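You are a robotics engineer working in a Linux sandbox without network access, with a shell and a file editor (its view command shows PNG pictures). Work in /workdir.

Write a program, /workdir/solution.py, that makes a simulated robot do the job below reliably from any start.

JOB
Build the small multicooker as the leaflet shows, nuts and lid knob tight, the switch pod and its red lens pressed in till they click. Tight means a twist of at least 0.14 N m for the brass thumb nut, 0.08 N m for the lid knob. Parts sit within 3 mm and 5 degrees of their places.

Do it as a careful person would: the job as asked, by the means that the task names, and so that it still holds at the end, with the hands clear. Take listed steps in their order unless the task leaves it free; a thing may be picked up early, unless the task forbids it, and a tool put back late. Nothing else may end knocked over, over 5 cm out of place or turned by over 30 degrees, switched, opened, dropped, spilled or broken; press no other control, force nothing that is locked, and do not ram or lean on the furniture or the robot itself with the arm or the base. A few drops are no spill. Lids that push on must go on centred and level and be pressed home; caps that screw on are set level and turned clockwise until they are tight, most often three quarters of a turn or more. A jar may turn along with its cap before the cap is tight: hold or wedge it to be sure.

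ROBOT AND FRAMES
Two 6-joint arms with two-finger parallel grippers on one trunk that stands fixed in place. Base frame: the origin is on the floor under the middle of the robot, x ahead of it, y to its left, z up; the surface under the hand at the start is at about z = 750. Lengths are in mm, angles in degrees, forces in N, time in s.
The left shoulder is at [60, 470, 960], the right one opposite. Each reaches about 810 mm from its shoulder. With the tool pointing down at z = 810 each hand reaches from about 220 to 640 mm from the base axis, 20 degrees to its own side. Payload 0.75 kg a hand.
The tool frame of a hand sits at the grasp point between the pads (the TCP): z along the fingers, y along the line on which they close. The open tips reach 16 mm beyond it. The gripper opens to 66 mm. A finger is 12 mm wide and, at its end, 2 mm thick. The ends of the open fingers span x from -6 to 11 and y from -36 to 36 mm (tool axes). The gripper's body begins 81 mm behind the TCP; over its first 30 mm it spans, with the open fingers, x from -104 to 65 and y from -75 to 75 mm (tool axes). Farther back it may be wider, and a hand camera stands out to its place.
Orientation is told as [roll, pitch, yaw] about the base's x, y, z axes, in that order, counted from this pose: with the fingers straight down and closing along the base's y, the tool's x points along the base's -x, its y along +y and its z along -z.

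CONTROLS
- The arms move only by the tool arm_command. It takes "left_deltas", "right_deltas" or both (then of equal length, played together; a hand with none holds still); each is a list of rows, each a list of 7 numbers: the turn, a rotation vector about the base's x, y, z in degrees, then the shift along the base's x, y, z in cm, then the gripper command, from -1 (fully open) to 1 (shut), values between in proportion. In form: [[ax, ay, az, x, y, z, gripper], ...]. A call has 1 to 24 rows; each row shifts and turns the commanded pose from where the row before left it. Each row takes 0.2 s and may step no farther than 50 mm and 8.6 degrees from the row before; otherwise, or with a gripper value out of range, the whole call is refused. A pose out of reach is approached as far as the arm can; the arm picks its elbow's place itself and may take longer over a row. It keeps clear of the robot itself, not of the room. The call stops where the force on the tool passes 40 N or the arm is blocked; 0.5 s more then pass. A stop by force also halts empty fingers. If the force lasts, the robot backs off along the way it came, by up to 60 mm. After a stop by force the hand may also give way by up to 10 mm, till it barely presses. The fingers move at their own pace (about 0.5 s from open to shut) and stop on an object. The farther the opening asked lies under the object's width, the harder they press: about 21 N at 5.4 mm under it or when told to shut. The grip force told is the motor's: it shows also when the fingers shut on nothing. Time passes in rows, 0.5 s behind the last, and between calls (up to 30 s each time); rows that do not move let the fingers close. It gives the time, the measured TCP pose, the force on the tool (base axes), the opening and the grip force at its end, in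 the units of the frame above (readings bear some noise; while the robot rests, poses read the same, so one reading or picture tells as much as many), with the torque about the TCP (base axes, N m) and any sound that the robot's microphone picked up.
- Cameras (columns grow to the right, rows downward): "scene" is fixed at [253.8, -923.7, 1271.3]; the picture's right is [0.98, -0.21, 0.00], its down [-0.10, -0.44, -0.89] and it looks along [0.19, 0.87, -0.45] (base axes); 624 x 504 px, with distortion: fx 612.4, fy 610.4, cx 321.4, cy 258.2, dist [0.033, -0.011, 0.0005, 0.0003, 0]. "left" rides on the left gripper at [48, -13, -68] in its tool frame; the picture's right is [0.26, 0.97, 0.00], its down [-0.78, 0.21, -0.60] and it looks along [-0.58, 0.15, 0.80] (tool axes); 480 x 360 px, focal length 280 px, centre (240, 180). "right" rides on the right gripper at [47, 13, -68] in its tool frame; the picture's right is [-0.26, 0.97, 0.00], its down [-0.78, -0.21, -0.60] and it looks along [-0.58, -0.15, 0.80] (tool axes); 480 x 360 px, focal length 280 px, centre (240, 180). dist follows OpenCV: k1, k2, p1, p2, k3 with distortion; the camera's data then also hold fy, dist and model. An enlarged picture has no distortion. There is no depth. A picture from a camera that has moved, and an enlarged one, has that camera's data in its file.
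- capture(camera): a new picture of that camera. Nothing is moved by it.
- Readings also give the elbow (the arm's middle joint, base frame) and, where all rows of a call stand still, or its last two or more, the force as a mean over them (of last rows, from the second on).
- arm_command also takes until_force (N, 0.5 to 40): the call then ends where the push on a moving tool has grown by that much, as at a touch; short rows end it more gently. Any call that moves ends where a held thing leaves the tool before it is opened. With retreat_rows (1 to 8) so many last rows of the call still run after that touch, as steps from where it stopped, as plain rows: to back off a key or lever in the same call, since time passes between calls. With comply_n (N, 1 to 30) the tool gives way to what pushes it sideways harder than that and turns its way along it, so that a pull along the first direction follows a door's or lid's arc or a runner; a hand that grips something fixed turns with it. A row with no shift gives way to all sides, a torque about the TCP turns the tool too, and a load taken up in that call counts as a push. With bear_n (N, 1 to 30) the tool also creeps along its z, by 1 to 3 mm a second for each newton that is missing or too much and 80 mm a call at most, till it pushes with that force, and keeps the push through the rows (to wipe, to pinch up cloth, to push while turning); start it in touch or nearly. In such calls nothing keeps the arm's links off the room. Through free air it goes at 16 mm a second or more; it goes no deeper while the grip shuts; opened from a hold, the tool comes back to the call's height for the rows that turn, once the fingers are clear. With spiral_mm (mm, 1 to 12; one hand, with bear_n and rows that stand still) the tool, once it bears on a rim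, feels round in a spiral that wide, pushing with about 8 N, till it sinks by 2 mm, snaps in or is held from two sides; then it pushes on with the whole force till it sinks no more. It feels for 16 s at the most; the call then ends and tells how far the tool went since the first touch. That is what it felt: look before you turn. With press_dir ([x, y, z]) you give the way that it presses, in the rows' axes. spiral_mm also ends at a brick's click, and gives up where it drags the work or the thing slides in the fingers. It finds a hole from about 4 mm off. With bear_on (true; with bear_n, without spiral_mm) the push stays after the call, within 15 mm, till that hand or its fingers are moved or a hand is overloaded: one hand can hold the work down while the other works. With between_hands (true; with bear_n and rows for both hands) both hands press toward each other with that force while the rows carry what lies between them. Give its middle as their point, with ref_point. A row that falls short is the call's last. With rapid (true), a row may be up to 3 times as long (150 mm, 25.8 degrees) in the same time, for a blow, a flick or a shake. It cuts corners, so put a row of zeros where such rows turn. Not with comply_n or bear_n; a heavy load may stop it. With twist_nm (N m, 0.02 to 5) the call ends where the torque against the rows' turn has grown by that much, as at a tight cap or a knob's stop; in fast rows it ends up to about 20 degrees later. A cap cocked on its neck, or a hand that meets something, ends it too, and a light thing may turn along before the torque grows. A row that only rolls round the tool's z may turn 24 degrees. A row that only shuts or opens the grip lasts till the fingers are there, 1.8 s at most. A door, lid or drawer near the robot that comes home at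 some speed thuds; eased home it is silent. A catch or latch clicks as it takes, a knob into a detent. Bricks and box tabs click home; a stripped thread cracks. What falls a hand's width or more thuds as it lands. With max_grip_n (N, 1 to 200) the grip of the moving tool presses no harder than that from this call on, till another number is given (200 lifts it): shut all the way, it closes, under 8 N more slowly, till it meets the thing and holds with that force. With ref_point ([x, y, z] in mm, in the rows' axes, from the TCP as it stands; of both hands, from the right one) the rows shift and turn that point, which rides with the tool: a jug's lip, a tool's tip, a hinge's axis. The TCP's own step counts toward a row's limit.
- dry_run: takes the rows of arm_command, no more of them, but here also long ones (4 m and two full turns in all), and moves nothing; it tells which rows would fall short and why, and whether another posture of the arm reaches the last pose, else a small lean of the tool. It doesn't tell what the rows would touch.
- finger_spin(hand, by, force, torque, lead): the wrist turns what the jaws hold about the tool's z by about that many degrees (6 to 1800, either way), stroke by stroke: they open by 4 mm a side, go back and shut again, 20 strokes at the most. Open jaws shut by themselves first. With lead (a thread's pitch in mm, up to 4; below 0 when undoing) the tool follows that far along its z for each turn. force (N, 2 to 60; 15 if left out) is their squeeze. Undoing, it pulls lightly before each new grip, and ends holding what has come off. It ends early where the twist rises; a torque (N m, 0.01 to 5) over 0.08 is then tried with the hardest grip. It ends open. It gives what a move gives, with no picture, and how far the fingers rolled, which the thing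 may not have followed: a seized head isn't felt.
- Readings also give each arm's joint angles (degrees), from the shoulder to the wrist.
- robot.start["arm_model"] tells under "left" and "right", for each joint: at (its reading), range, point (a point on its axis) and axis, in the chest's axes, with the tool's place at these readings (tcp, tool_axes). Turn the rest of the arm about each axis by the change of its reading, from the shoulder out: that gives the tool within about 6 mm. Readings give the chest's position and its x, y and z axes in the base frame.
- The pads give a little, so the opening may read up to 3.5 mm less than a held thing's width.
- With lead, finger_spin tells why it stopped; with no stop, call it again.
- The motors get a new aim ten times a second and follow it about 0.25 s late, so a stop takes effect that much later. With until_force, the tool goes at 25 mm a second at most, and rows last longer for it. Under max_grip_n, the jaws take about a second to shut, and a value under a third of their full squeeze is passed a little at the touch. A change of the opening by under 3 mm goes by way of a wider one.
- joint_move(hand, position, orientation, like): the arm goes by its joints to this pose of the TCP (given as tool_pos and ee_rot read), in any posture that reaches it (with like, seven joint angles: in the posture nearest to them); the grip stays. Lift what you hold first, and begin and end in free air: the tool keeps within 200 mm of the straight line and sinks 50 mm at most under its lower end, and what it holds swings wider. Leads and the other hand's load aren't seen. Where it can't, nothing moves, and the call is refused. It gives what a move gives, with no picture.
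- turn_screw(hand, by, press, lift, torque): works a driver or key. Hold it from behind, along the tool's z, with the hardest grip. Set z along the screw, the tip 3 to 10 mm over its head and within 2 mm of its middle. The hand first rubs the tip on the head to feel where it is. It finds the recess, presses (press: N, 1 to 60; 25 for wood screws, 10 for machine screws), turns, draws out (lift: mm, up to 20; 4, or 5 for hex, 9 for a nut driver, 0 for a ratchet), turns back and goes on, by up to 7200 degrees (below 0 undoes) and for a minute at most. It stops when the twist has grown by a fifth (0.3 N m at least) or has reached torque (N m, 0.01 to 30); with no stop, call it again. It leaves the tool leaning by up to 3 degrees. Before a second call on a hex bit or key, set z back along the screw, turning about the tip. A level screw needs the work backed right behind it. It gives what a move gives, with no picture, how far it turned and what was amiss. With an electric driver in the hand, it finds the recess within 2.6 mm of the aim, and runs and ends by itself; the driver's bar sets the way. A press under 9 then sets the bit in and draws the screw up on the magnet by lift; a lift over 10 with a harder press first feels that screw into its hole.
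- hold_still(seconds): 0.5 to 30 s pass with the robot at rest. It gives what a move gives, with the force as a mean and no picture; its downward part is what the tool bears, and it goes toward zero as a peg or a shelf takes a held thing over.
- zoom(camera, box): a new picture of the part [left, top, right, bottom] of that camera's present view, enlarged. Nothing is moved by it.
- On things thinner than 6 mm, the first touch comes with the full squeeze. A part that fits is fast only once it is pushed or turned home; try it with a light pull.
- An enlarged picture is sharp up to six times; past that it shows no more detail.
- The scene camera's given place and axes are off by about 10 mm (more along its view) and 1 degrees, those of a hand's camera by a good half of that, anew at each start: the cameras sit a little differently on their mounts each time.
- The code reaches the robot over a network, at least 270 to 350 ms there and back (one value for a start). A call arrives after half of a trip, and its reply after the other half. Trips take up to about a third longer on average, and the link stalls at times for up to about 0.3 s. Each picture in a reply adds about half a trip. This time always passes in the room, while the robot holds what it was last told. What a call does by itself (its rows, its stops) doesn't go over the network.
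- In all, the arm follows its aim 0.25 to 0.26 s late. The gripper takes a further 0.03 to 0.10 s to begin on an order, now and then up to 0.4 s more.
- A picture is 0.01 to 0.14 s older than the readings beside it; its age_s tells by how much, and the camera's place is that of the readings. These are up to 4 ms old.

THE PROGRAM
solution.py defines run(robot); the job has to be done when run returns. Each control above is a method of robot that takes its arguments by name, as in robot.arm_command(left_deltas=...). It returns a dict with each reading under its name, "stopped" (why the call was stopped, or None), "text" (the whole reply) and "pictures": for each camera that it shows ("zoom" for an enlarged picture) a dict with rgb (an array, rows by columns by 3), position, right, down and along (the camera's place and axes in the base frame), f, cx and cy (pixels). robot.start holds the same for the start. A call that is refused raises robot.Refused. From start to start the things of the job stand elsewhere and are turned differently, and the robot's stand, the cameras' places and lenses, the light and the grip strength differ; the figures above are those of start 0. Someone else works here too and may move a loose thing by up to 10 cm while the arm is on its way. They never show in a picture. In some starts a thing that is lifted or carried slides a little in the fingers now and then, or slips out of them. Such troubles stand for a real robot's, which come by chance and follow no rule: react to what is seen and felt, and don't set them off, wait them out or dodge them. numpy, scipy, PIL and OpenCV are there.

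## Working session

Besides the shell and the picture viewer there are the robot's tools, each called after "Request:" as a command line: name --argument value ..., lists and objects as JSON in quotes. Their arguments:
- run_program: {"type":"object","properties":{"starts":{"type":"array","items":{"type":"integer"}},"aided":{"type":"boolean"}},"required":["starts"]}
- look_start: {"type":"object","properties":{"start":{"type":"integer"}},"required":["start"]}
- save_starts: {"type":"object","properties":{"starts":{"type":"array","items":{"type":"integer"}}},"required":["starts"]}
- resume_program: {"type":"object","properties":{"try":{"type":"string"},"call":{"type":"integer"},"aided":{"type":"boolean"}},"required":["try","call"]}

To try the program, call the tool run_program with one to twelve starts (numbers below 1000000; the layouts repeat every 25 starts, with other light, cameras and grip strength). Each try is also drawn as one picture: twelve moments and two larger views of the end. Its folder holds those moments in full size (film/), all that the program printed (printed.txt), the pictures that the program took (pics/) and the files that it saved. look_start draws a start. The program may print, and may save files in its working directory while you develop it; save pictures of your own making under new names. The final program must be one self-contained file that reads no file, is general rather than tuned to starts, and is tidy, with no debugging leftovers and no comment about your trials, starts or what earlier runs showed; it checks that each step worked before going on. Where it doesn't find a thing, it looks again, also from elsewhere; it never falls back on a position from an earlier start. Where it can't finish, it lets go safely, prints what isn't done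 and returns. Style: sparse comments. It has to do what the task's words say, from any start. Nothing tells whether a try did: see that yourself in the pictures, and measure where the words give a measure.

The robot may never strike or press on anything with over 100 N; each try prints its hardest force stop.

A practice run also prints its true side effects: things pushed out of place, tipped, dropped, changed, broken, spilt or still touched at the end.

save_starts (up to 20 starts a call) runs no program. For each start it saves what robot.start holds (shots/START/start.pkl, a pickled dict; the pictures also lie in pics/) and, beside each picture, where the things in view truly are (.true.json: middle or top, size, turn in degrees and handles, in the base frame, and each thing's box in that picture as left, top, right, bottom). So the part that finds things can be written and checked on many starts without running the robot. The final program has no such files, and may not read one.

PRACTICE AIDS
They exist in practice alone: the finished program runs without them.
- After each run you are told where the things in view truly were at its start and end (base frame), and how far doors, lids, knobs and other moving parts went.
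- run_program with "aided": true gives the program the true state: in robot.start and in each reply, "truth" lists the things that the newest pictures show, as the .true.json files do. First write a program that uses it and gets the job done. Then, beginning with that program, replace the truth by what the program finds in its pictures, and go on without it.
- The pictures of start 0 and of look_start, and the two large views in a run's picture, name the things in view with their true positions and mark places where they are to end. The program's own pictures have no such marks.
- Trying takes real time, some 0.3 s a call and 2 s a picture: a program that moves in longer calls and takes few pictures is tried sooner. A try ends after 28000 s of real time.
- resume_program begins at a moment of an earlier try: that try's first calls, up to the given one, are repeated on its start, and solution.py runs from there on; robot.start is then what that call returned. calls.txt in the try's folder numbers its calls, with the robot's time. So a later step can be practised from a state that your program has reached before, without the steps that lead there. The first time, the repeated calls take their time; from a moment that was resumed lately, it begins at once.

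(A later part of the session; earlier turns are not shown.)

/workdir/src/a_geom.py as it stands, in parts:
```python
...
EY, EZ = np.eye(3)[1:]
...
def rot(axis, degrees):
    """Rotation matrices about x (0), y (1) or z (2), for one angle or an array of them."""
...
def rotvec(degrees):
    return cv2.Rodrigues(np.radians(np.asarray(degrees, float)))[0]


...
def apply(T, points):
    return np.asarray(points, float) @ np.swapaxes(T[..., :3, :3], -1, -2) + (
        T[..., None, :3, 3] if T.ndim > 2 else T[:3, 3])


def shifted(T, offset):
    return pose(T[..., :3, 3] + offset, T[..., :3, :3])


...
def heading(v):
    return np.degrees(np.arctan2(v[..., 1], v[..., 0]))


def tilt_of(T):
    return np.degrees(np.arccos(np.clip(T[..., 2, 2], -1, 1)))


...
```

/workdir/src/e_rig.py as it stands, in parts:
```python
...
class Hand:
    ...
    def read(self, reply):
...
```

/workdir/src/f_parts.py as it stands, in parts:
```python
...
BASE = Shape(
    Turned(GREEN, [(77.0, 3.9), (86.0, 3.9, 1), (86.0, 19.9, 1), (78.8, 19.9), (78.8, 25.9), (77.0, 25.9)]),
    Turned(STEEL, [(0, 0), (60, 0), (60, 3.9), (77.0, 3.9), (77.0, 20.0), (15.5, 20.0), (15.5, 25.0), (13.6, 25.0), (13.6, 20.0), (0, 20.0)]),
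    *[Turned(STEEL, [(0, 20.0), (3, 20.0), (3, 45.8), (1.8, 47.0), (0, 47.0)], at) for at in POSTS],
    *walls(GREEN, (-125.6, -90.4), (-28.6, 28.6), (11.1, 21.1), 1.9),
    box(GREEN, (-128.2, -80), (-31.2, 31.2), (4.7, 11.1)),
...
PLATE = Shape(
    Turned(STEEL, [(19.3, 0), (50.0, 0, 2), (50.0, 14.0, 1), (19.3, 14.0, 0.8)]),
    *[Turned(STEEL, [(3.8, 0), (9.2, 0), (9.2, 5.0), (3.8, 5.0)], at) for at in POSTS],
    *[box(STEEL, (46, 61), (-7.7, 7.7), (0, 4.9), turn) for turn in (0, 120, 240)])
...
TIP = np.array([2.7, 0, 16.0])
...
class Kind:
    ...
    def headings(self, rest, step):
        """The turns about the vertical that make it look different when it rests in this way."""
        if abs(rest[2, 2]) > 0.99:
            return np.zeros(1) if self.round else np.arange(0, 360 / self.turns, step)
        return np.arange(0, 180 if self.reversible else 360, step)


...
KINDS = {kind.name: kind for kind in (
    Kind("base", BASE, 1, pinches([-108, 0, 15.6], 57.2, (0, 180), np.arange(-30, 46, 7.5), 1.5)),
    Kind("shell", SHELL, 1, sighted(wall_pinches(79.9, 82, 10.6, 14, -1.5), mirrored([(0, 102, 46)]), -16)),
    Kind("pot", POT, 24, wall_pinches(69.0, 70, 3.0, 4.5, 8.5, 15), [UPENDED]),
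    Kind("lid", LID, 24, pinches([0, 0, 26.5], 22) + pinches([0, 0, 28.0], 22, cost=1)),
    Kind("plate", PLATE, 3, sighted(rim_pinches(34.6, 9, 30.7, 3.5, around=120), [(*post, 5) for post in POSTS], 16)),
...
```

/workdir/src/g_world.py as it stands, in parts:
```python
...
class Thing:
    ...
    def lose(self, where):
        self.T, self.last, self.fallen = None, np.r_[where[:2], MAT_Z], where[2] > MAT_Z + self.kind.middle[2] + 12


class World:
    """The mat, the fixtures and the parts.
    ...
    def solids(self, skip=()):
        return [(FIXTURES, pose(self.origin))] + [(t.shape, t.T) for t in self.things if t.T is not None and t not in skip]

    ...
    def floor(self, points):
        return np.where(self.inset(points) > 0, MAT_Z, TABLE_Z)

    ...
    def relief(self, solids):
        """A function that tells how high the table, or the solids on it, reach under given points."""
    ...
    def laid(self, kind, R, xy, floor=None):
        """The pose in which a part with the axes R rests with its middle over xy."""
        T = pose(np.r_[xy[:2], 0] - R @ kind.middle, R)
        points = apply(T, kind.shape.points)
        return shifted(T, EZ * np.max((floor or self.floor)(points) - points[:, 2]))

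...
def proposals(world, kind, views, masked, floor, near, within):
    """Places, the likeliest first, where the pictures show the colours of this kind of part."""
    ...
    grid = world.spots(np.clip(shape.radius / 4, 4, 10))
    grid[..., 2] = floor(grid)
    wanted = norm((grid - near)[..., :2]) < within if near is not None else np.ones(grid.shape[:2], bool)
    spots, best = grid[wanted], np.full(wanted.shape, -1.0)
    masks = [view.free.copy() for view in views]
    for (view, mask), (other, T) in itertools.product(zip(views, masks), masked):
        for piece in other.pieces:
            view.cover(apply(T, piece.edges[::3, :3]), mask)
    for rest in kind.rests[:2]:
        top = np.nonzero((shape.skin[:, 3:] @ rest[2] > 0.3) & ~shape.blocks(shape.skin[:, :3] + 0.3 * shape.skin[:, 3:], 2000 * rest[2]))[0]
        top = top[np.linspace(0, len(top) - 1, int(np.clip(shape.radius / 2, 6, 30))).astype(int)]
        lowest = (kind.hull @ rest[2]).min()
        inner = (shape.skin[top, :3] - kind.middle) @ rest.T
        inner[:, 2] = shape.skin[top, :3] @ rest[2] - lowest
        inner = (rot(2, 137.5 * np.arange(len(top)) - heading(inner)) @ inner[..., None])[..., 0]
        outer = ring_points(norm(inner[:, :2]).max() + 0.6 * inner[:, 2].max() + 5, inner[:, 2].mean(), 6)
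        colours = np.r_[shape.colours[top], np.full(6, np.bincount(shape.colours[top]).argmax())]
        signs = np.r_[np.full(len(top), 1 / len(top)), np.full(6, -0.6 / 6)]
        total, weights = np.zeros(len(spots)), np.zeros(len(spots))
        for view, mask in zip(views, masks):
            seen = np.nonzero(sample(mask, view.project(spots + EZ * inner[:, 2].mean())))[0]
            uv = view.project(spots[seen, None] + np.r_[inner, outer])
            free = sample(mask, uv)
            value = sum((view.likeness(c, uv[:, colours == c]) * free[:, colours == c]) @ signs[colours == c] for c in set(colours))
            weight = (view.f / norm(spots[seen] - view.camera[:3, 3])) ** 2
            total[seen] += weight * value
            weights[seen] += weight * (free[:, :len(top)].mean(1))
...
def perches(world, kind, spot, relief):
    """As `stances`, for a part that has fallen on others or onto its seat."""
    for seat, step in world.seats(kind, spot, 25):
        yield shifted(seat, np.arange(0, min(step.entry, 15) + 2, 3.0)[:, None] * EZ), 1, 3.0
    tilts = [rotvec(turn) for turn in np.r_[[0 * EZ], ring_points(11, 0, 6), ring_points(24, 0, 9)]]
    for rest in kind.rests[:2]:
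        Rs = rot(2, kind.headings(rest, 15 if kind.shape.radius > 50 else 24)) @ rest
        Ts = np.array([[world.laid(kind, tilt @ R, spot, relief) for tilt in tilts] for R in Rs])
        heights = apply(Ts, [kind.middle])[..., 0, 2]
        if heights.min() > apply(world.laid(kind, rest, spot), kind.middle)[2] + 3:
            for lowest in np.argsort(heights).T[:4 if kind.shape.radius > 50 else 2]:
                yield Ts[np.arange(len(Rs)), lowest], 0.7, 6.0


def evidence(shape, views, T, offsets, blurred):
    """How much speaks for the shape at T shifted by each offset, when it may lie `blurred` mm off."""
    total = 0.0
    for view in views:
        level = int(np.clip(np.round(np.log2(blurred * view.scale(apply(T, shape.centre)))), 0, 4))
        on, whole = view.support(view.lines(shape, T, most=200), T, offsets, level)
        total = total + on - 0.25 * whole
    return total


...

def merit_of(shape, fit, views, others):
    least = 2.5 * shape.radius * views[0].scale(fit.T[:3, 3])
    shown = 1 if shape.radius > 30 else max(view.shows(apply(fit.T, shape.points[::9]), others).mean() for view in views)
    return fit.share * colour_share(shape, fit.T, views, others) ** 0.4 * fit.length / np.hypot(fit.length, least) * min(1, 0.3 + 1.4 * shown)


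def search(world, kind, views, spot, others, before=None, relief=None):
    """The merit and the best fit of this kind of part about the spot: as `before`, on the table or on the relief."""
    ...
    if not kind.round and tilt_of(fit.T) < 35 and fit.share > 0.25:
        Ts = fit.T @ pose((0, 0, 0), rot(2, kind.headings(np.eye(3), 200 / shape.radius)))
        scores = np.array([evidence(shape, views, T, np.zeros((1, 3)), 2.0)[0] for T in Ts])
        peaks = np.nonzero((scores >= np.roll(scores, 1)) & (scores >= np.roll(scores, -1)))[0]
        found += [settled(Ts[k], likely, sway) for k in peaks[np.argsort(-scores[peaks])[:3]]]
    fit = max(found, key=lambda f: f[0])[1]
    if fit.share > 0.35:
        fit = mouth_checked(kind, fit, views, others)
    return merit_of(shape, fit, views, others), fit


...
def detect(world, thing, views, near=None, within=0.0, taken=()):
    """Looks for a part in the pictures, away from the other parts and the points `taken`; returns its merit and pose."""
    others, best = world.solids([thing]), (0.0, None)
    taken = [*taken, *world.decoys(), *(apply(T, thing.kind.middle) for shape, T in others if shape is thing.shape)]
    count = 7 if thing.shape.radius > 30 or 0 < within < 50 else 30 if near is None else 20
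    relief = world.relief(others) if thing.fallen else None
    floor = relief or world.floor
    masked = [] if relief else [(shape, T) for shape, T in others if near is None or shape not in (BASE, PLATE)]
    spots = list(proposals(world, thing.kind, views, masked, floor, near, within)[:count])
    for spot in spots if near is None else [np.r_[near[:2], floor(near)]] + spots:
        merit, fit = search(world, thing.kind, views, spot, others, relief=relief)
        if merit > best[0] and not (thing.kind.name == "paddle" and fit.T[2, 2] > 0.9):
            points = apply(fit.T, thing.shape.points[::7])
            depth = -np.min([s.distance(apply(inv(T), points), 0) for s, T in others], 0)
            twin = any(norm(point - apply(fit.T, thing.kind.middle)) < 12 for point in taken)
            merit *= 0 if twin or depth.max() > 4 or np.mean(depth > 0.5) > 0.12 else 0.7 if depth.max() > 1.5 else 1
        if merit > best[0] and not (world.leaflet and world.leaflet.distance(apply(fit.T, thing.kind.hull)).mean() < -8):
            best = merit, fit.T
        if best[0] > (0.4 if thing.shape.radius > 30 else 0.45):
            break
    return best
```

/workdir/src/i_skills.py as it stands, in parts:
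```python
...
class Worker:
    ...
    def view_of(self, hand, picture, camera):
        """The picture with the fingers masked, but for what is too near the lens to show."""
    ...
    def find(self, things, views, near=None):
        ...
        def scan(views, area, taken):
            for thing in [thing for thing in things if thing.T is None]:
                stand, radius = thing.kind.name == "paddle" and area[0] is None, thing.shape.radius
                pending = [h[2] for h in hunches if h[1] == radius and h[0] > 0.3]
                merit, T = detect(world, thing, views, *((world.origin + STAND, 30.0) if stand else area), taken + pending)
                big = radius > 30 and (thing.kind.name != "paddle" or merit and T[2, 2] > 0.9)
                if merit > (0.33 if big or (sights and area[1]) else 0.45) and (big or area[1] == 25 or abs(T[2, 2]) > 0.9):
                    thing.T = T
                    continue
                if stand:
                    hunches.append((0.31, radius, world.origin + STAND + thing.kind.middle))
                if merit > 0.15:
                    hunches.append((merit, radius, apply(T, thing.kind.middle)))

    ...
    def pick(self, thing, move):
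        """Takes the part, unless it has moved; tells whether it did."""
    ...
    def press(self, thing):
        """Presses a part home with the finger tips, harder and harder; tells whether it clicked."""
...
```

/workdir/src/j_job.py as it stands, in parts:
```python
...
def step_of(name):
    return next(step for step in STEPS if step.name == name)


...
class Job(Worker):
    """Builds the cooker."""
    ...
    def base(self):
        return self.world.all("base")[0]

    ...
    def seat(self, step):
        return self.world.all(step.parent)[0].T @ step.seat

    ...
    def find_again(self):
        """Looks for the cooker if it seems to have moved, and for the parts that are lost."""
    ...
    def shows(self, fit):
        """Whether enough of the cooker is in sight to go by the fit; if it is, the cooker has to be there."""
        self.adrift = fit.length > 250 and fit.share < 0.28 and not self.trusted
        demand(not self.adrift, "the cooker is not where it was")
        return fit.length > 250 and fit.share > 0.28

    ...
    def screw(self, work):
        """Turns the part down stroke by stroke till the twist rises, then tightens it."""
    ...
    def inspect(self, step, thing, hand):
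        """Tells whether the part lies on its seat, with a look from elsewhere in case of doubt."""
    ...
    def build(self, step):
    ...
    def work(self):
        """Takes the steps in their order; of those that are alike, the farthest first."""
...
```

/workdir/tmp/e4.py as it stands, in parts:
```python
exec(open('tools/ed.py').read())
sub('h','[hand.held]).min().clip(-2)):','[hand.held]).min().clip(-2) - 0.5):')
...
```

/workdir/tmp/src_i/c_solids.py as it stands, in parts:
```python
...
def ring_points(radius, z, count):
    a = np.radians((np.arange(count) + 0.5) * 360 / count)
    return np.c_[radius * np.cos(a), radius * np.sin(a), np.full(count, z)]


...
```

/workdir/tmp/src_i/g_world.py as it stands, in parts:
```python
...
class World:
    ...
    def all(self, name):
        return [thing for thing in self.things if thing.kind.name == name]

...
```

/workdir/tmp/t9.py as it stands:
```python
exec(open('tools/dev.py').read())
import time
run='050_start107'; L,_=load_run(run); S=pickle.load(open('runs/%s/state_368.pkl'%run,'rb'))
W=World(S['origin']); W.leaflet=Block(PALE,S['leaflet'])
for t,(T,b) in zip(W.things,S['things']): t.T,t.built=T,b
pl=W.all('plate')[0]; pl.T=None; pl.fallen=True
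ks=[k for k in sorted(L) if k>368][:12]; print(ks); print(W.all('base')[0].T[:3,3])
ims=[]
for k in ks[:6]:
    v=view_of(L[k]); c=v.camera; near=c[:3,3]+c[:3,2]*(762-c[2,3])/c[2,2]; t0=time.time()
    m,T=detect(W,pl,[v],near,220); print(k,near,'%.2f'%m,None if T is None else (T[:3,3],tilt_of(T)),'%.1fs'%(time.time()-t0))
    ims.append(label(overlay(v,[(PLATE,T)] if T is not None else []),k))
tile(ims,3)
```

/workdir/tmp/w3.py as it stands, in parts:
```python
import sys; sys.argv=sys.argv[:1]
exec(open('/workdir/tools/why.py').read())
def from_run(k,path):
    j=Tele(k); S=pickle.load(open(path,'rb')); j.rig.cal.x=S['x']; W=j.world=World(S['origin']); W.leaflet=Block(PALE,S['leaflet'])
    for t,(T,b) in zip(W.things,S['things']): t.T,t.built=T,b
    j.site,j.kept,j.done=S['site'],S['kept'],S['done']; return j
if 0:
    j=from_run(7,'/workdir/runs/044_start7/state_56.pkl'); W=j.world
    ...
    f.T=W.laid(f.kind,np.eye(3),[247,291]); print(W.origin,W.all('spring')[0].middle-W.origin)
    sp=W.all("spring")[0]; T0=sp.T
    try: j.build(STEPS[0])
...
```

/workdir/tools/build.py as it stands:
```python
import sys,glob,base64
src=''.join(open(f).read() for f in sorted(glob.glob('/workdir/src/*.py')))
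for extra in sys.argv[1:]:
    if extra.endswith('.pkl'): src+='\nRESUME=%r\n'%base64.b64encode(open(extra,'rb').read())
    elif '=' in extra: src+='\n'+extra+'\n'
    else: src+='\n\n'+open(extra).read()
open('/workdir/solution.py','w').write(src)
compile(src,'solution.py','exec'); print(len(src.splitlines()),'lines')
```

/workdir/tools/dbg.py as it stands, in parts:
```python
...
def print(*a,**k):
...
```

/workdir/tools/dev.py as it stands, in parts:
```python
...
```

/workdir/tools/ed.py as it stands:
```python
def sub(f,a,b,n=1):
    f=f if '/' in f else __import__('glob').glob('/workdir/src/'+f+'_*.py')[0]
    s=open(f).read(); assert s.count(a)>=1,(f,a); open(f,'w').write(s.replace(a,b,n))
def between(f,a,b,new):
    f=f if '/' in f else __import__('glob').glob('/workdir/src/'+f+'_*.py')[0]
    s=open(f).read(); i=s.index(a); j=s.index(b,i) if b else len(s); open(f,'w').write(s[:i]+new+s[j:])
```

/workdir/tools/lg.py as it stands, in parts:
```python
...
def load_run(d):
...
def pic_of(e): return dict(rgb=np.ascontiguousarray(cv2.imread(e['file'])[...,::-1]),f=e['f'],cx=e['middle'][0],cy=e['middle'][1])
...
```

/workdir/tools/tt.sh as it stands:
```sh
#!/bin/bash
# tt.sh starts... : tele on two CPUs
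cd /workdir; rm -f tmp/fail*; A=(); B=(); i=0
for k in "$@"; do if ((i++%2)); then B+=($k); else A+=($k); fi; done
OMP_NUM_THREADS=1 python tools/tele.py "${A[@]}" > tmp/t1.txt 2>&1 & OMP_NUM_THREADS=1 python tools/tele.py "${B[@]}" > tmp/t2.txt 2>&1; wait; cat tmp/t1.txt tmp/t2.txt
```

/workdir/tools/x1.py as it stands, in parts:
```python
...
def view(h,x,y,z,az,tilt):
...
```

View /workdir/tmp/m.png

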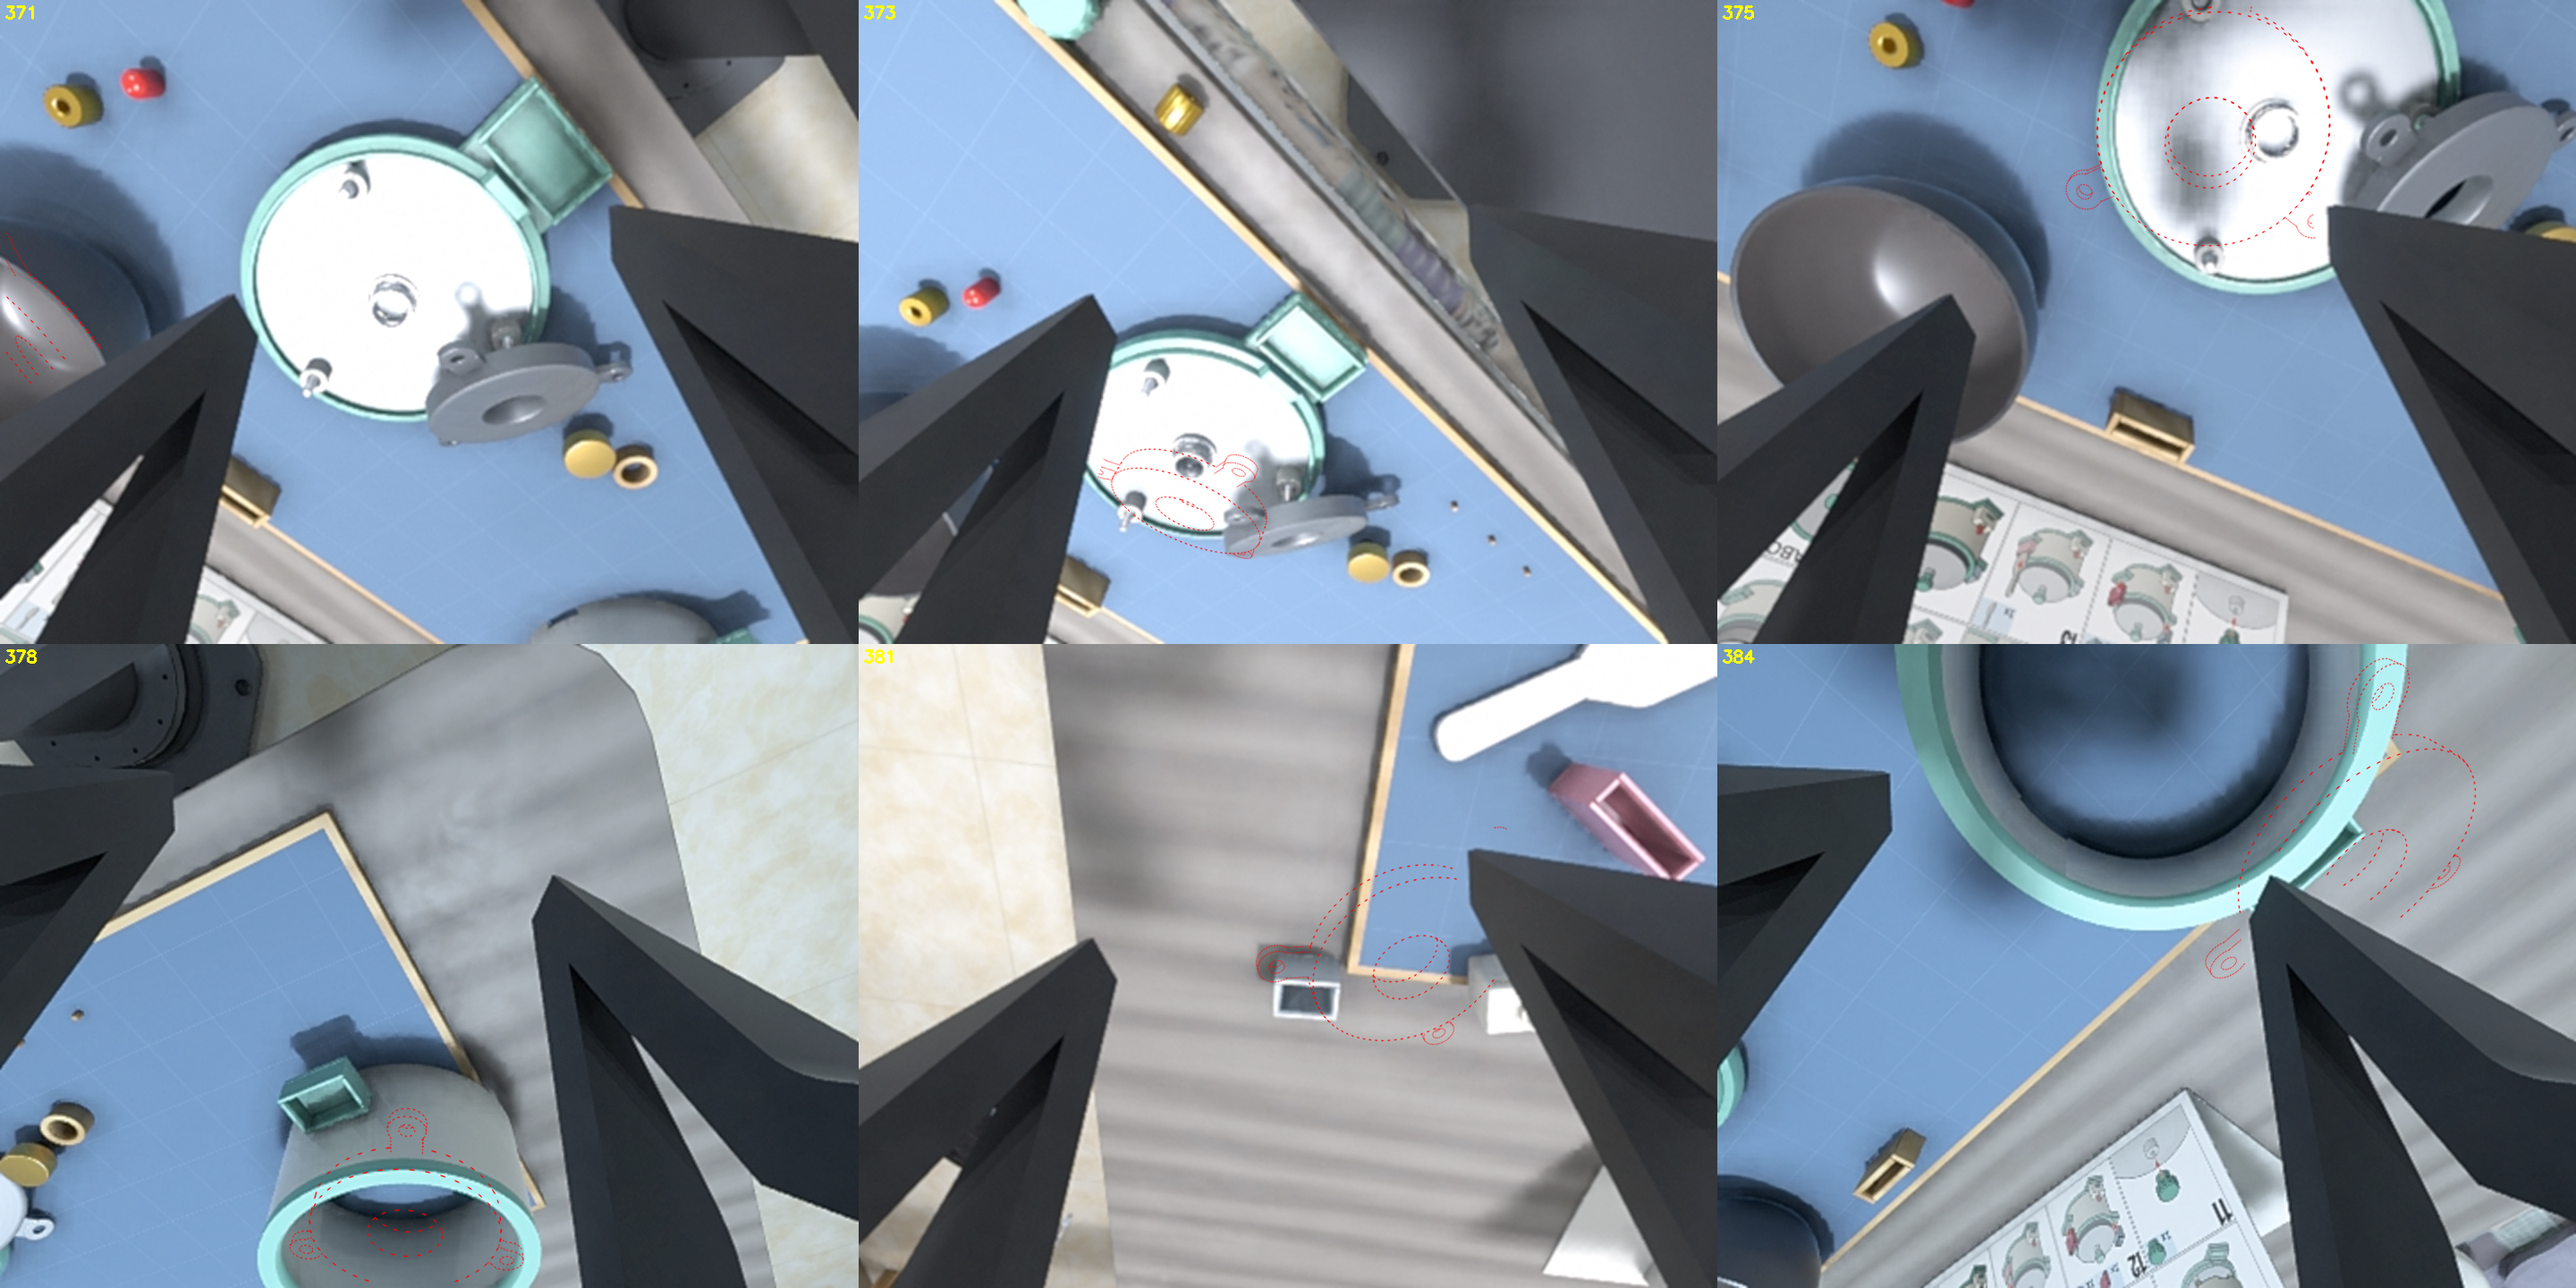

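```bash
cd /workdir && cat > tmp/e5.py <<'EOF'
exec(open('tools/ed.py').read())
between('g','    tilts = [rotvec(turn) for turn in np.r_','def evidence(','''    for rest in kind.rests[:2]:
        Rs = rot(2, kind.headings(rest, 20 if kind.shape.radius > 50 else 24)) @ rest
        if world.laid(kind, rest, spot, relief)[2, 3] < world.laid(kind, rest, spot)[2, 3] + 3:
            continue
        for tilt, count in ((0, 1), (14, 8), (30, 12), (46, 18)) if kind.shape.radius > 30 else ((0, 1), (20, 8)):
            Ts = np.array([[world.laid(kind, rotvec(turn) @ R, spot, relief) for R in Rs] for turn in ring_points(tilt, 0, count)])
            for k in np.argsort(apply(Ts, [kind.middle])[..., 0, 2].mean(1))[:3]:
                yield Ts[k], 0.7, 7.0


''')
sub('g','''        points = apply(T, kind.shape.points)
        return shifted(T, EZ * np.max((floor''','''        points = apply(T, kind.shape.points[::5 if floor else 1])
        return shifted(T, EZ * np.max((floor''')
sub('g','''def merit_of(shape, fit, views, others):''','''def merit_of(shape, fit, views, others, wary):
    """How surely the fit is the part; if `wary`, much of the part has to be in sight."""''')
sub('g','shown = 1 if shape.radius > 30 else max(view.shows(apply(fit.T, shape.points[::9]), others).mean() for view in views)','shown = max(view.shows(apply(fit.T, shape.points[::9]), others).mean() for view in views) if wary else 1')
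sub('g','return merit_of(shape, fit, views, others), fit','return merit_of(shape, fit, views, others, relief or shape.radius < 30), fit')
EOF
python tmp/e5.py; cat >> tmp/t9.py <<'EOF'
v=view_of(L[371]); others=W.solids([pl]); rel=W.relief(others)
print(proposals(W,pl.kind,[v],[],rel,np.array([400,-70,762.]),220)[:8])
print(proposals(W,pl.kind,[v],others,rel,np.array([400,-70,762.]),220)[:8])
for x in (360,385,410):
  for y in (-25,0,25):
    s=np.array([x,y,0.]); s[2]=rel(s); t0=time.time(); m,f=search(W,pl.kind,[v],s,others,relief=rel); print(s,'%.2f %.2f'%(m,f.share),apply(f.T,pl.kind.middle),round(tilt_of(f.T)),'%.1fs'%(time.time()-t0))
EOF
python tmp/t9.py
```

```text
[371, 373, 375, 378, 381, 384, 387, 390, 393, 395, 398, 401]
[ 396.68 -100.22  762.  ]
371 [399.73 -69.79 762.  ] 0.27 (array([ 521.67, -210.09,  823.87]), np.float64(29.14473116277653)) 1.0s
373 [ 290.98 -120.2   762.  ] 0.24 (array([403.62, -62.43, 814.81]), np.float64(43.95265680477797)) 0.5s
375 [ 527.59 -105.95  762.  ] 0.09 (array([330.06, -20.46, 814.8 ]), np.float64(17.46052259714709)) 0.6s
378 [372.91 378.01 762.  ] 0.08 (array([212.82, 397.47, 766.24]), np.float64(6.514166814279536)) 0.8s
381 [ 625.97 -546.6   762.  ] 0.07 (array([ 632.43, -482.67,  780.33]), np.float64(45.0231294659154)) 0.7s
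384 [617.22 183.61 762.  ] 0.13 (array([621.72, 176.94, 800.83]), np.float64(47.596558326787246)) 1.2s
[[ 390.13  -50.97  782.  ]
 [ 230.13 -120.97  750.  ]
 [ 540.13 -210.97  764.4 ]
 [ 500.13 -220.97  788.17]]
[[ 340.13  -10.97  762.  ]
 [ 230.13 -110.97  750.  ]
 [ 390.13   -0.97  762.  ]
 [ 270.13  -70.97  773.1 ]]
[360.  -25.  781.9] 0.51 0.61 [386.61 -12.13 794.08] 32 0.3s
[360.   0. 762.] 0.26 0.35 [373.7  -10.6  813.63] 38 0.1s
[360.  25. 762.] 0.10 0.16 [367.74  36.47 804.8 ] 12 0.1s
[385.  -25.  787.9] 0.54 0.62 [386.33 -12.55 794.87] 32 0.3s
[385.   0. 762.] 0.54 0.62 [386.53 -12.26 794.39] 32 0.3s
[385.  25. 762.] 0.14 0.21 [376.63   8.73 801.98] 12 0.1s
[410.   -25.   787.53] 0.23 0.29 [392.88 -15.91 806.83] 42 0.2s
[410.   0. 762.] 0.27 0.33 [387.45 -14.22 805.96] 41 0.1s
[410.  25. 762.] 0.11 0.20 [395.9    4.16 815.15] 46 0.1s
```

```bash
cd /workdir && cat > tmp/e6.py <<'EOF'
exec(open('tools/ed.py').read())
sub('g','''    masked = [] if relief else [(shape, T) for shape, T in others if near is None or shape not in (BASE, PLATE)]
    spots = list(proposals(world, thing.kind, views, masked, floor, near, within)[:count])
''','''    maskings = (others, []) if relief else ([(shape, T) for shape, T in others if near is None or shape not in (BASE, PLATE)],)
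    spots = [spot for masked in maskings for spot in proposals(world, thing.kind, views, masked, floor, near, within)[:count]]
''')
sub('i','big = radius > 30 and (thing','big = radius > 30 and not thing.fallen and (thing')
EOF
python tmp/e6.py; python tmp/t9.py | head -8; cat > tmp/t10.py <<'EOF'
exec(open('tmp/w3.py').read())
run='050_start107'; L,_=load_run(run); j=from_run(0,'runs/%s/state_368.pkl'%run); W=j.world
pl=W.all('plate')[0]; pl.T=None; pl.fallen=True
m,pl.T=detect(W,pl,[view_of(L[371])],np.array([400,-70,762.]),220); print(m)
j.build(step_of('plate')); print(j.out)
# re-siting
for s in (101,105):
    run='050_start%d'%s
    cs=[int(l.split()[0]) for l in open('runs/%s/trace.txt'%run,errors='ignore') if '=====' in l]
    j=from_run(0,'runs/%s/state_%d.pkl'%(run,cs[-2])); st=j.steps[0]; print(s,st.name,j.site[:2,3],j.base.T[:2,3],heading(j.base.T[:3,0]))
    for t in j.world.things:
        if t.T is None: j.world.things.remove(t)
    try: j.work()
    except Setback as e: print('FAIL',e)
    print(j.out,j.base.T[:2,3],heading(j.base.T[:3,0]))
EOF
python tmp/t10.py
```

```text
[371, 373, 375, 378, 381, 384, 387, 390, 393, 395, 398, 401]
[ 396.68 -100.22  762.  ]
371 [399.73 -69.79 762.  ] 0.53 (array([385.62, -15.58, 788.  ]), np.float64(32.209006377463254)) 0.9s
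373 [ 290.98 -120.2   762.  ] 0.45 (array([385.18, -15.34, 788.37]), np.float64(32.106811937012694)) 0.5s
375 [ 527.59 -105.95  762.  ] 0.09 (array([352.06, -29.29, 814.5 ]), np.float64(38.66545070792857)) 1.1s
378 [372.91 378.01 762.  ] 0.08 (array([212.82, 397.47, 766.24]), np.float64(6.514166814279536)) 1.1s
381 [ 625.97 -546.6   762.  ] 0.07 (array([ 632.43, -482.67,  780.33]), np.float64(45.0231294659154)) 0.7s
384 [617.22 183.61 762.  ] 0.13 (array([621.72, 176.94, 800.83]), np.float64(47.596558326787246)) 1.6s
0.533647505783444
['plate:l(t14>22 e53>45 sk12)']
101 nut [ 429.2 -109.8] [425.7   1.9] 137.40412202824726
Setback: list index out of rangeTraceback (most recent call last):
  File "/workdir/tmp/t10.py", line 13, in <module>
    try: j.work()
         ~~~~~~^^
  File "/workdir/src/j_job.py", line 572, in work
    self.insist(self.build, step)
    ~~~~~~~~~~~^^^^^^^^^^^^^^^^^^
  File "/workdir/src/j_job.py", line 111, in insist
    self.regain()
    ~~~~~~~~~~~^^
  File "<string>", line 34, in regain
  File "/workdir/src/j_job.py", line 103, in insist
    return action(*arguments)
  File "/workdir/src/j_job.py", line 549, in build
    thing, hand = (self.screwing.thing, self.screwing.hand) if self.screwing else self.mount(step)
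                                                                                  ~~~~~~~~~~^^^^^^
  File "/workdir/src/j_job.py", line 519, in mount
    thing = (held or sorted(loose, key=lambda t: norm(t.middle - self.seat(step)[:3, 3])))[0]
            ~~~~~~~~~~~~~~~~~~~~~~~~~~~~~~~~~~~~~~~~~~~~~~~~~~~~~~~~~~~~~~~~~~~~~~~~~~~~~~^^^
IndexError: list index out of range
```

```bash
cd /workdir && cat > tmp/t10.py <<'EOF'
exec(open('tmp/w3.py').read())
for s in (101,105):
    run='050_start%d'%s
    cs=[int(l.split()[0]) for l in open('runs/%s/trace.txt'%run,errors='ignore') if '=====' in l]
    j=from_run(0,'runs/%s/state_%d.pkl'%(run,cs[-2])); st=j.steps[0]; print(s,st.name,j.site[:2,3],j.base.T[:2,3],heading(j.base.T[:3,0]))
    for t in j.world.things:
        if t.T is None: t.T=j.world.laid(t.kind,np.eye(3),[450,-400])
    t0=time.time()
    try: j.work()
    except Setback as e: print('FAIL',e)
    print(j.out,j.base.T[:2,3],heading(j.base.T[:3,0]),time.time()-t0)
    cv2.imwrite('tmp/m%d.png'%s,top(j.world,j.site)[...,::-1])
EOF
python tmp/t10.py
```

```text
101 nut [ 429.2 -109.8] [425.7   1.9] 137.40412202824726
['knob:r(t0>0 e97>77)>[ 565. -430.]', 'base:r(t15>15 e33>83)', 'thermostat:l(t0>0 e58>77)>[355.  60.]', 'lid:r(t41>41 e131>43)>[525.  80.]', 'nut:r(t0>0 e109>58)', 'thermostat:r(t8>8 e44>85)', 'shell:l(t23>23 e60>36)', 'cup:r(t0>0 e109>132)>[ 355. -520.]', 'pot:r(t8>8 e82>90 sk8)>[ 405. -360.]', 'pod:r(t44>45 e43>52)>[ 615. -360.]', 'pod:r(t7>8 e55>86)', 'press:r(t7>0 e84>99)', 'lens:r(t0>0 e138>84)', 'press:r(t0>0 e81>99)', 'pot:r(t9>8 e138>102 sk9)', 'lid:l(t38>38 e81>46)', 'knob:r(t0>0 e78>66)', 'cup:r(t0>0 e131>102)', 'holder:r(t8>8 e51>40)', 'paddle:r(t44>45 e35>88)'] [ 425.8 -118.1] 113.40425673472231 23.53205633163452
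105 nut [439.4  96.1] [482.  50.] -175.7110563900382
['nut:l(t0>0 e56>53)>[351. -13.]', 'base:l(t30>30 e33>84)', 'nut:l(t0>0 e53>58)', 'nut:r(t0>0 e99>59)>[341.   7.]', 'nut:l(t0>0 e64>86)', 'nut:r(t0>0 e71>67)>[341. -13.]', 'nut:l(t0>0 e56>95)', 'thermostat:l(t45>45 e42>64)>[351. -13.]', 'thermostat:l(t0>0 e53>82)', 'shell:l(t8>8 e46>66)', 'pod:r(t2>0 e59>55)>[351.   7.]', 'pod:l(t0>0 e61>48)', 'press:l(t0>0 e44>99)', 'lens:r(t8>8 e50>70)>[351.  -3.]', 'lens:l(t0>0 e57>46)', 'press:l(t7>0 e45>99)', 'pot:r(t8>8 e58>99 sk8)>[411. -83.]', 'pot:l(t8>9 e54>105 sk8)', 'lid:r(t2>7 e119>61)>[411. -83.]', 'lid:l(t22>23 e47>100)', 'knob:r(t38>38 e52>78)>[351. -23.]', 'knob:l(t0>0 e49>72)', 'cup:r(t31>30 e60>48)', 'holder:r(t0>0 e99>59)>[351.  -3.]', 'holder:l(t0>0 e56>99)', 'paddle:l(t43>45 e41>109)'] [432. 155.] -175.71168969628613 16.594512224197388
```

```bash
cd /workdir && cat > tmp/t11.py <<'EOF'
exec(open('tmp/w3.py').read())
import re
for s in (120,103,104,106,110):
    run='050_start%d'%s; L,S=load_run(run); ks=sorted(L); W=World(S['origin'])
    for l in open('runs/%s/trace.txt'%run,errors='ignore'):
        m=re.match(r' *(\d+) confirm (cup|holder)',l)
        if not m: continue
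        name=m[2]; k=int(m[1]); kind=KINDS[name]
        if k not in L or k-1 not in L: continue
        e=L[k]; T=e['things'][NAMES.index(name)]
        if T is None: continue
        views=[view_of(L[k-1]),view_of(L[k])]
        others=[(KINDS[n].shape,U) for n,U in zip(NAMES,e['things']) if U is not None and n!=name]
        c=apply(T,kind.middle); mer,f=search(W,kind,views,np.r_[c[:2],W.floor(c)],others,T)
        print(s,k,name,'tilt %.0f -> %.0f merit %.2f'%(tilt_of(T),tilt_of(f.T),mer))
# mock run of the real skills
run='050_start103'; L,_=load_run(run)
cs={}
for l in open('runs/%s/trace.txt'%run,errors='ignore'):
    if '=====' in l: cs.setdefault(l.split()[2],int(l.split()[0]))
def mock(name):
    j=from_run(0,'runs/%s/state_%d.pkl'%(run,cs[name])); e=L[min(k for k in L if k>cs[name])]
    j.white={h:e['white'] for h in j.hands}; j.rig.shoot=lambda h,box=None:pic_of(e); j.rig.locate=lambda *a,**k:0
    def fingers(h,w,slack=False): h.width=w; h.opening=max(w,h.grip.width)
    n=[0]
    def roll(h,to,pace,**k):
        h.q=np.r_[h.q[:5],h.chain.side*to]; h.spin=to; n[0]+=1; h.twist=.3 if n[0]>14 else .05; return 'tw' if n[0]>14 and k else None
    j.rig.set_fingers=fingers; j.rig.roll=roll; j.rig.bear_down=lambda *a:None; j.trusted=True; j.shows=lambda f:False
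    return j
j=mock('nut'); j.screw=lambda w:Job.screw(j,w); ln=j.line
j.line=lambda h,G,*a,**k:(print('%.1f'%(apply(G,TIP)[2]-801),end=' '),ln(h,G,*a,**k))
j.build(j.steps[0]); print(j.out)
w=None
j=mock('nut'); j.screw=lambda w:(setattr(w.hand,'held',None),Job.screw(j,w)); j.build(j.steps[0]); print(j.out)
j=mock('pod'); j.press=lambda t:Job.press(j,t); j.build(j.steps[0]); print(j.out)
j=mock('holder'); j.inspect=lambda *a:Job.inspect(j,*a)
try: j.build(j.steps[0])
except Setback as e: print(e)
for name in ('lid','cup','paddle','spacer'):
    j=mock(name); t=j.world.all(name)[0]; t.lose(j.seat(j.steps[0])[:3,3]+30*EZ); t0=time.time(); n=[0]; la=j.look_at
    def look_at(p,*a):
        n[0]+=1; print(p,end=' ')
        if n[0]>4: raise KeyError
        return la(p,*a)
    j.look_at=look_at
    try: j.find_again()
    except KeyError: print(name,t.fallen,time.time()-t0)
j=mock('lid'); j.adrift=True; j.find=lambda ts,v,n:setattr(ts[0],'T',shifted(ts[0].T,[10,0,0])); a=j.base.T[:3,3]; j.find_again(); print(j.base.T[:3,3]-a,j.adrift,len(j.world.things),len(j.world.obstacles))
j=mock('cup'); j.pick=lambda t,m:Job.pick(j,t,m); la=j.look_at; n=[0]; j.look_at=look_at
try: j.build(j.steps[0])
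except KeyError: print('ok')
EOF
(OMP_NUM_THREADS=1 python tmp/t11.py 2>&1 | tail -50)
```

```text
120 782 cup tilt 0 -> 2 merit 0.67
120 801 cup tilt 0 -> 1 merit 0.53
120 825 holder tilt 90 -> 91 merit 0.62
120 843 holder tilt 0 -> 179 merit 0.74
103 829 cup tilt 1 -> 0 merit 0.50
103 846 cup tilt 0 -> 1 merit 0.60
103 881 cup tilt 90 -> 90 merit 0.32
103 884 cup tilt 0 -> 0 merit 0.68
103 904 holder tilt 2 -> 1 merit 0.74
104 720 cup tilt 1 -> 1 merit 0.69
104 742 holder tilt 0 -> 1 merit 0.71
106 463 cup tilt 0 -> 1 merit 0.54
106 776 cup tilt 0 -> 1 merit 0.43
106 800 holder tilt 4 -> 0 merit 0.70
110 644 cup tilt 1 -> 1 merit 0.42
110 857 cup tilt 0 -> 2 merit 0.44
110 883 holder tilt 0 -> 1 merit 0.78
110 899 holder tilt 0 -> 1 merit 0.81
110 909 holder tilt 1 -> 1 merit 0.77
17.5 15.5 13.7 13.7 13.7 13.7 13.0 17.5 12.4 17.5 11.8 17.5 11.5 ['nut:l(t0>0 e78>57)']
['nut:l(t0>0 e78>57)']
The pod is on its seat, but was not heard to click.
['pod:r(t15>8 e62>84)>[306. -51.]', 'pod:l(t7>8 e54>104)']
the holder is not on its seat
[385.7 101.6 924.9] [435.7  24.3 770. ] [310.7 149.3 770. ] [510.7  99.3 770. ] [335.7  -0.7 770. ] lid True 2.9713871479034424
[391.2 203.2 857. ] [381.6  -2.4 909.5] [360.7 -25.7 770. ] [485.7  49.3 770. ] [581.   18.5 835.3] [ 335.7 -450.7  758. ] paddle True 16.41757845878601
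[458.   86.1 814. ] [433.4  66.6 790.3] [410.7 274.3 770. ] [583.4 265.7 858.4] [580.8 261.7 863.4] spacer True 2.3503921031951904
[10.  0.  0.] False 19 1
Traceback (most recent call last):
  File "/workdir/tmp/t11.py", line 50, in <module>
    try: j.build(j.steps[0])
         ~~~~~~~^^^^^^^^^^^^
  File "/workdir/src/j_job.py", line 549, in build
    thing, hand = (self.screwing.thing, self.screwing.hand) if self.screwing else self.mount(step)
                                                                                  ~~~~~~~~~~^^^^^^
  File "/workdir/src/j_job.py", line 521, in mount
    move = self.fetch(thing, step=step)
  File "/workdir/src/j_job.py", line 180, in fetch
    if not self.clear(*planner.blockers(move), thing) and (planner.holder or self.pick(thing, move)):
                                                                             ~~~~~~~~~^^^^^^^^^^^^^
  File "/workdir/tmp/t11.py", line 49, in <lambda>
    j=mock('cup'); j.pick=lambda t,m:Job.pick(j,t,m); la=j.look_at; n=[0]; j.look_at=look_at
                                     ~~~~~~~~^^^^^^^
  File "/workdir/src/i_skills.py", line 272, in pick
    self.rig.set_fingers(hand, 0)
    ~~~~~~~~~~~~~~~~~~~~^^^^^^^^^
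  File "/workdir/tmp/t11.py", line 24, in fingers
    def fingers(h,w,slack=False): h.width=w; h.opening=max(w,h.grip.width)
                                                             ^^^^^^^^^^^^
AttributeError: 'NoneType' object has no attribute 'width'
```

```bash
cd /workdir && tools/tt.sh 0 1 2 3 4 5 6 7 8 9 10 11 2>&1 | cut -c1-420
```

```text
== start 0 ok origin [445.  29.] site [405.  89.] 12 missing [] 18s
   pot:r(t8>8 e83>51 sk8) 27
== start 2 ok origin [395.  79.] site [345.  79.] 0 missing [] 17s
   nut:l(t45>45 e132>63)>[543. 169.] nut:r(t48>52 e119>82)>[ 423. -161.] pot:r(t8>8 e76>67 sk8) 26
== start 4 ok origin [ 395. -171.] site [ 345. -171.] 0 missing [] 16s
   pot:r(t8>8 e67>70 sk8) 24
== start 6 ok origin [395. -71.] site [345. -71.] 0 missing [] 15s
   pot:r(t8>8 e70>105 sk8) 25
== start 8 ok origin [ 495. -121.] site [ 455. -136.] -12 missing [] 25s
   spring:r(t49>49 e42>64)>[ 603. -521.] spacer:r(t45>45 e70>61)>[ 633. -451.] pot:r(t9>8 e56>116 sk9)>[ 393. -351.] pot:r(t8>8 e93>99 sk8) 32
== start 10 ok origin [495.  79.] site [425. 109.] 24 missing [] 23s
   knob:l(t23>22 e34>85)>[613. 369.] pot:r(t8>8 e38>109 sk8)>[ 393. -111.] pot:l(t8>8 e48>100 sk8) paddle:l(t38>38 e35>73) 29
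== start 1 ok origin [495. -21.] site [ 425. -111.] -24 missing [] 25s
   spring:l(t47>45 e79>62 sk15) shell:r(t8>8 e34>94) pod:r(t45>45 e45>76)>[ 603. -361.] pot:l(t24>24 e61>49 sk8) paddle:r(t49>49 e40>122) 28
== start 3 ok origin [445.  29.] site [385.  89.] 0 missing [] 18s
   nut:l(t45>45 e65>106)>[303. 369.] pot:r(t9>8 e81>56 sk9) 28
== start 5 ok origin [495.  79.] site [435. 109.] 24 missing [] 22s
   thermostat:l(t49>49 e42>66)>[343. -51.] pot:r(t9>8 e63>105 sk9)>[ 403. -101.] pot:l(t8>8 e49>97 sk8) paddle:l(t37>38 e34>70) 33
== start 7 ok origin [445. -71.] site [ 395. -101.] 0 missing [] 46s
   paddle:r(t52>38 e65>51)>[551. 113.] spacer:l(t49>49 e42>61)>[603. 249.] nut:r(t45>45 e111>66)>[ 603. -601.] nut:r(t8>7 e34>115)>[ 383. -351.] pot:r(t9>8 e97>104 sk9) paddle:r(t45>45 e63>63) 32
== start 9 ok origin [545.  29.] site [ 485. -166.] -24 missing [] 31s
   thermostat:r(t49>49 e38>68)>[393. -11.] pot:r(t9>8 e38>66 sk9)>[ 663. -291.] pot:r(t9>8 e67>98 sk9) knob:r(t45>45 e44>64)>[392.  93.] knob:l(t45>45 e55>68)>[393.  -1.] cup:r(t8>8 e101>32) paddle:l(t75>19 e39>49)>[530.  29.] paddle:r(t45>45 e59>123) 34
== start 11 ok origin [ 395. -121.] site [ 355. -151.] 0 missing [] 23s
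   thermostat:r(t52>52 e63>61)>[ 563. -631.] pot:r(t9>8 e59>61 sk9) 26
```

```bash
cd /workdir && rm -rf tmp/src_j && cp -r src tmp/src_j && python tools/build.py tools/dbg.py CAP=5400 STRICT=22 && df -h /workdir | tail -1 && du -sh runs
```

```text
2987 lines
/dev/vda        252G  2.7G   79G   4% /
1.1G	runs
```

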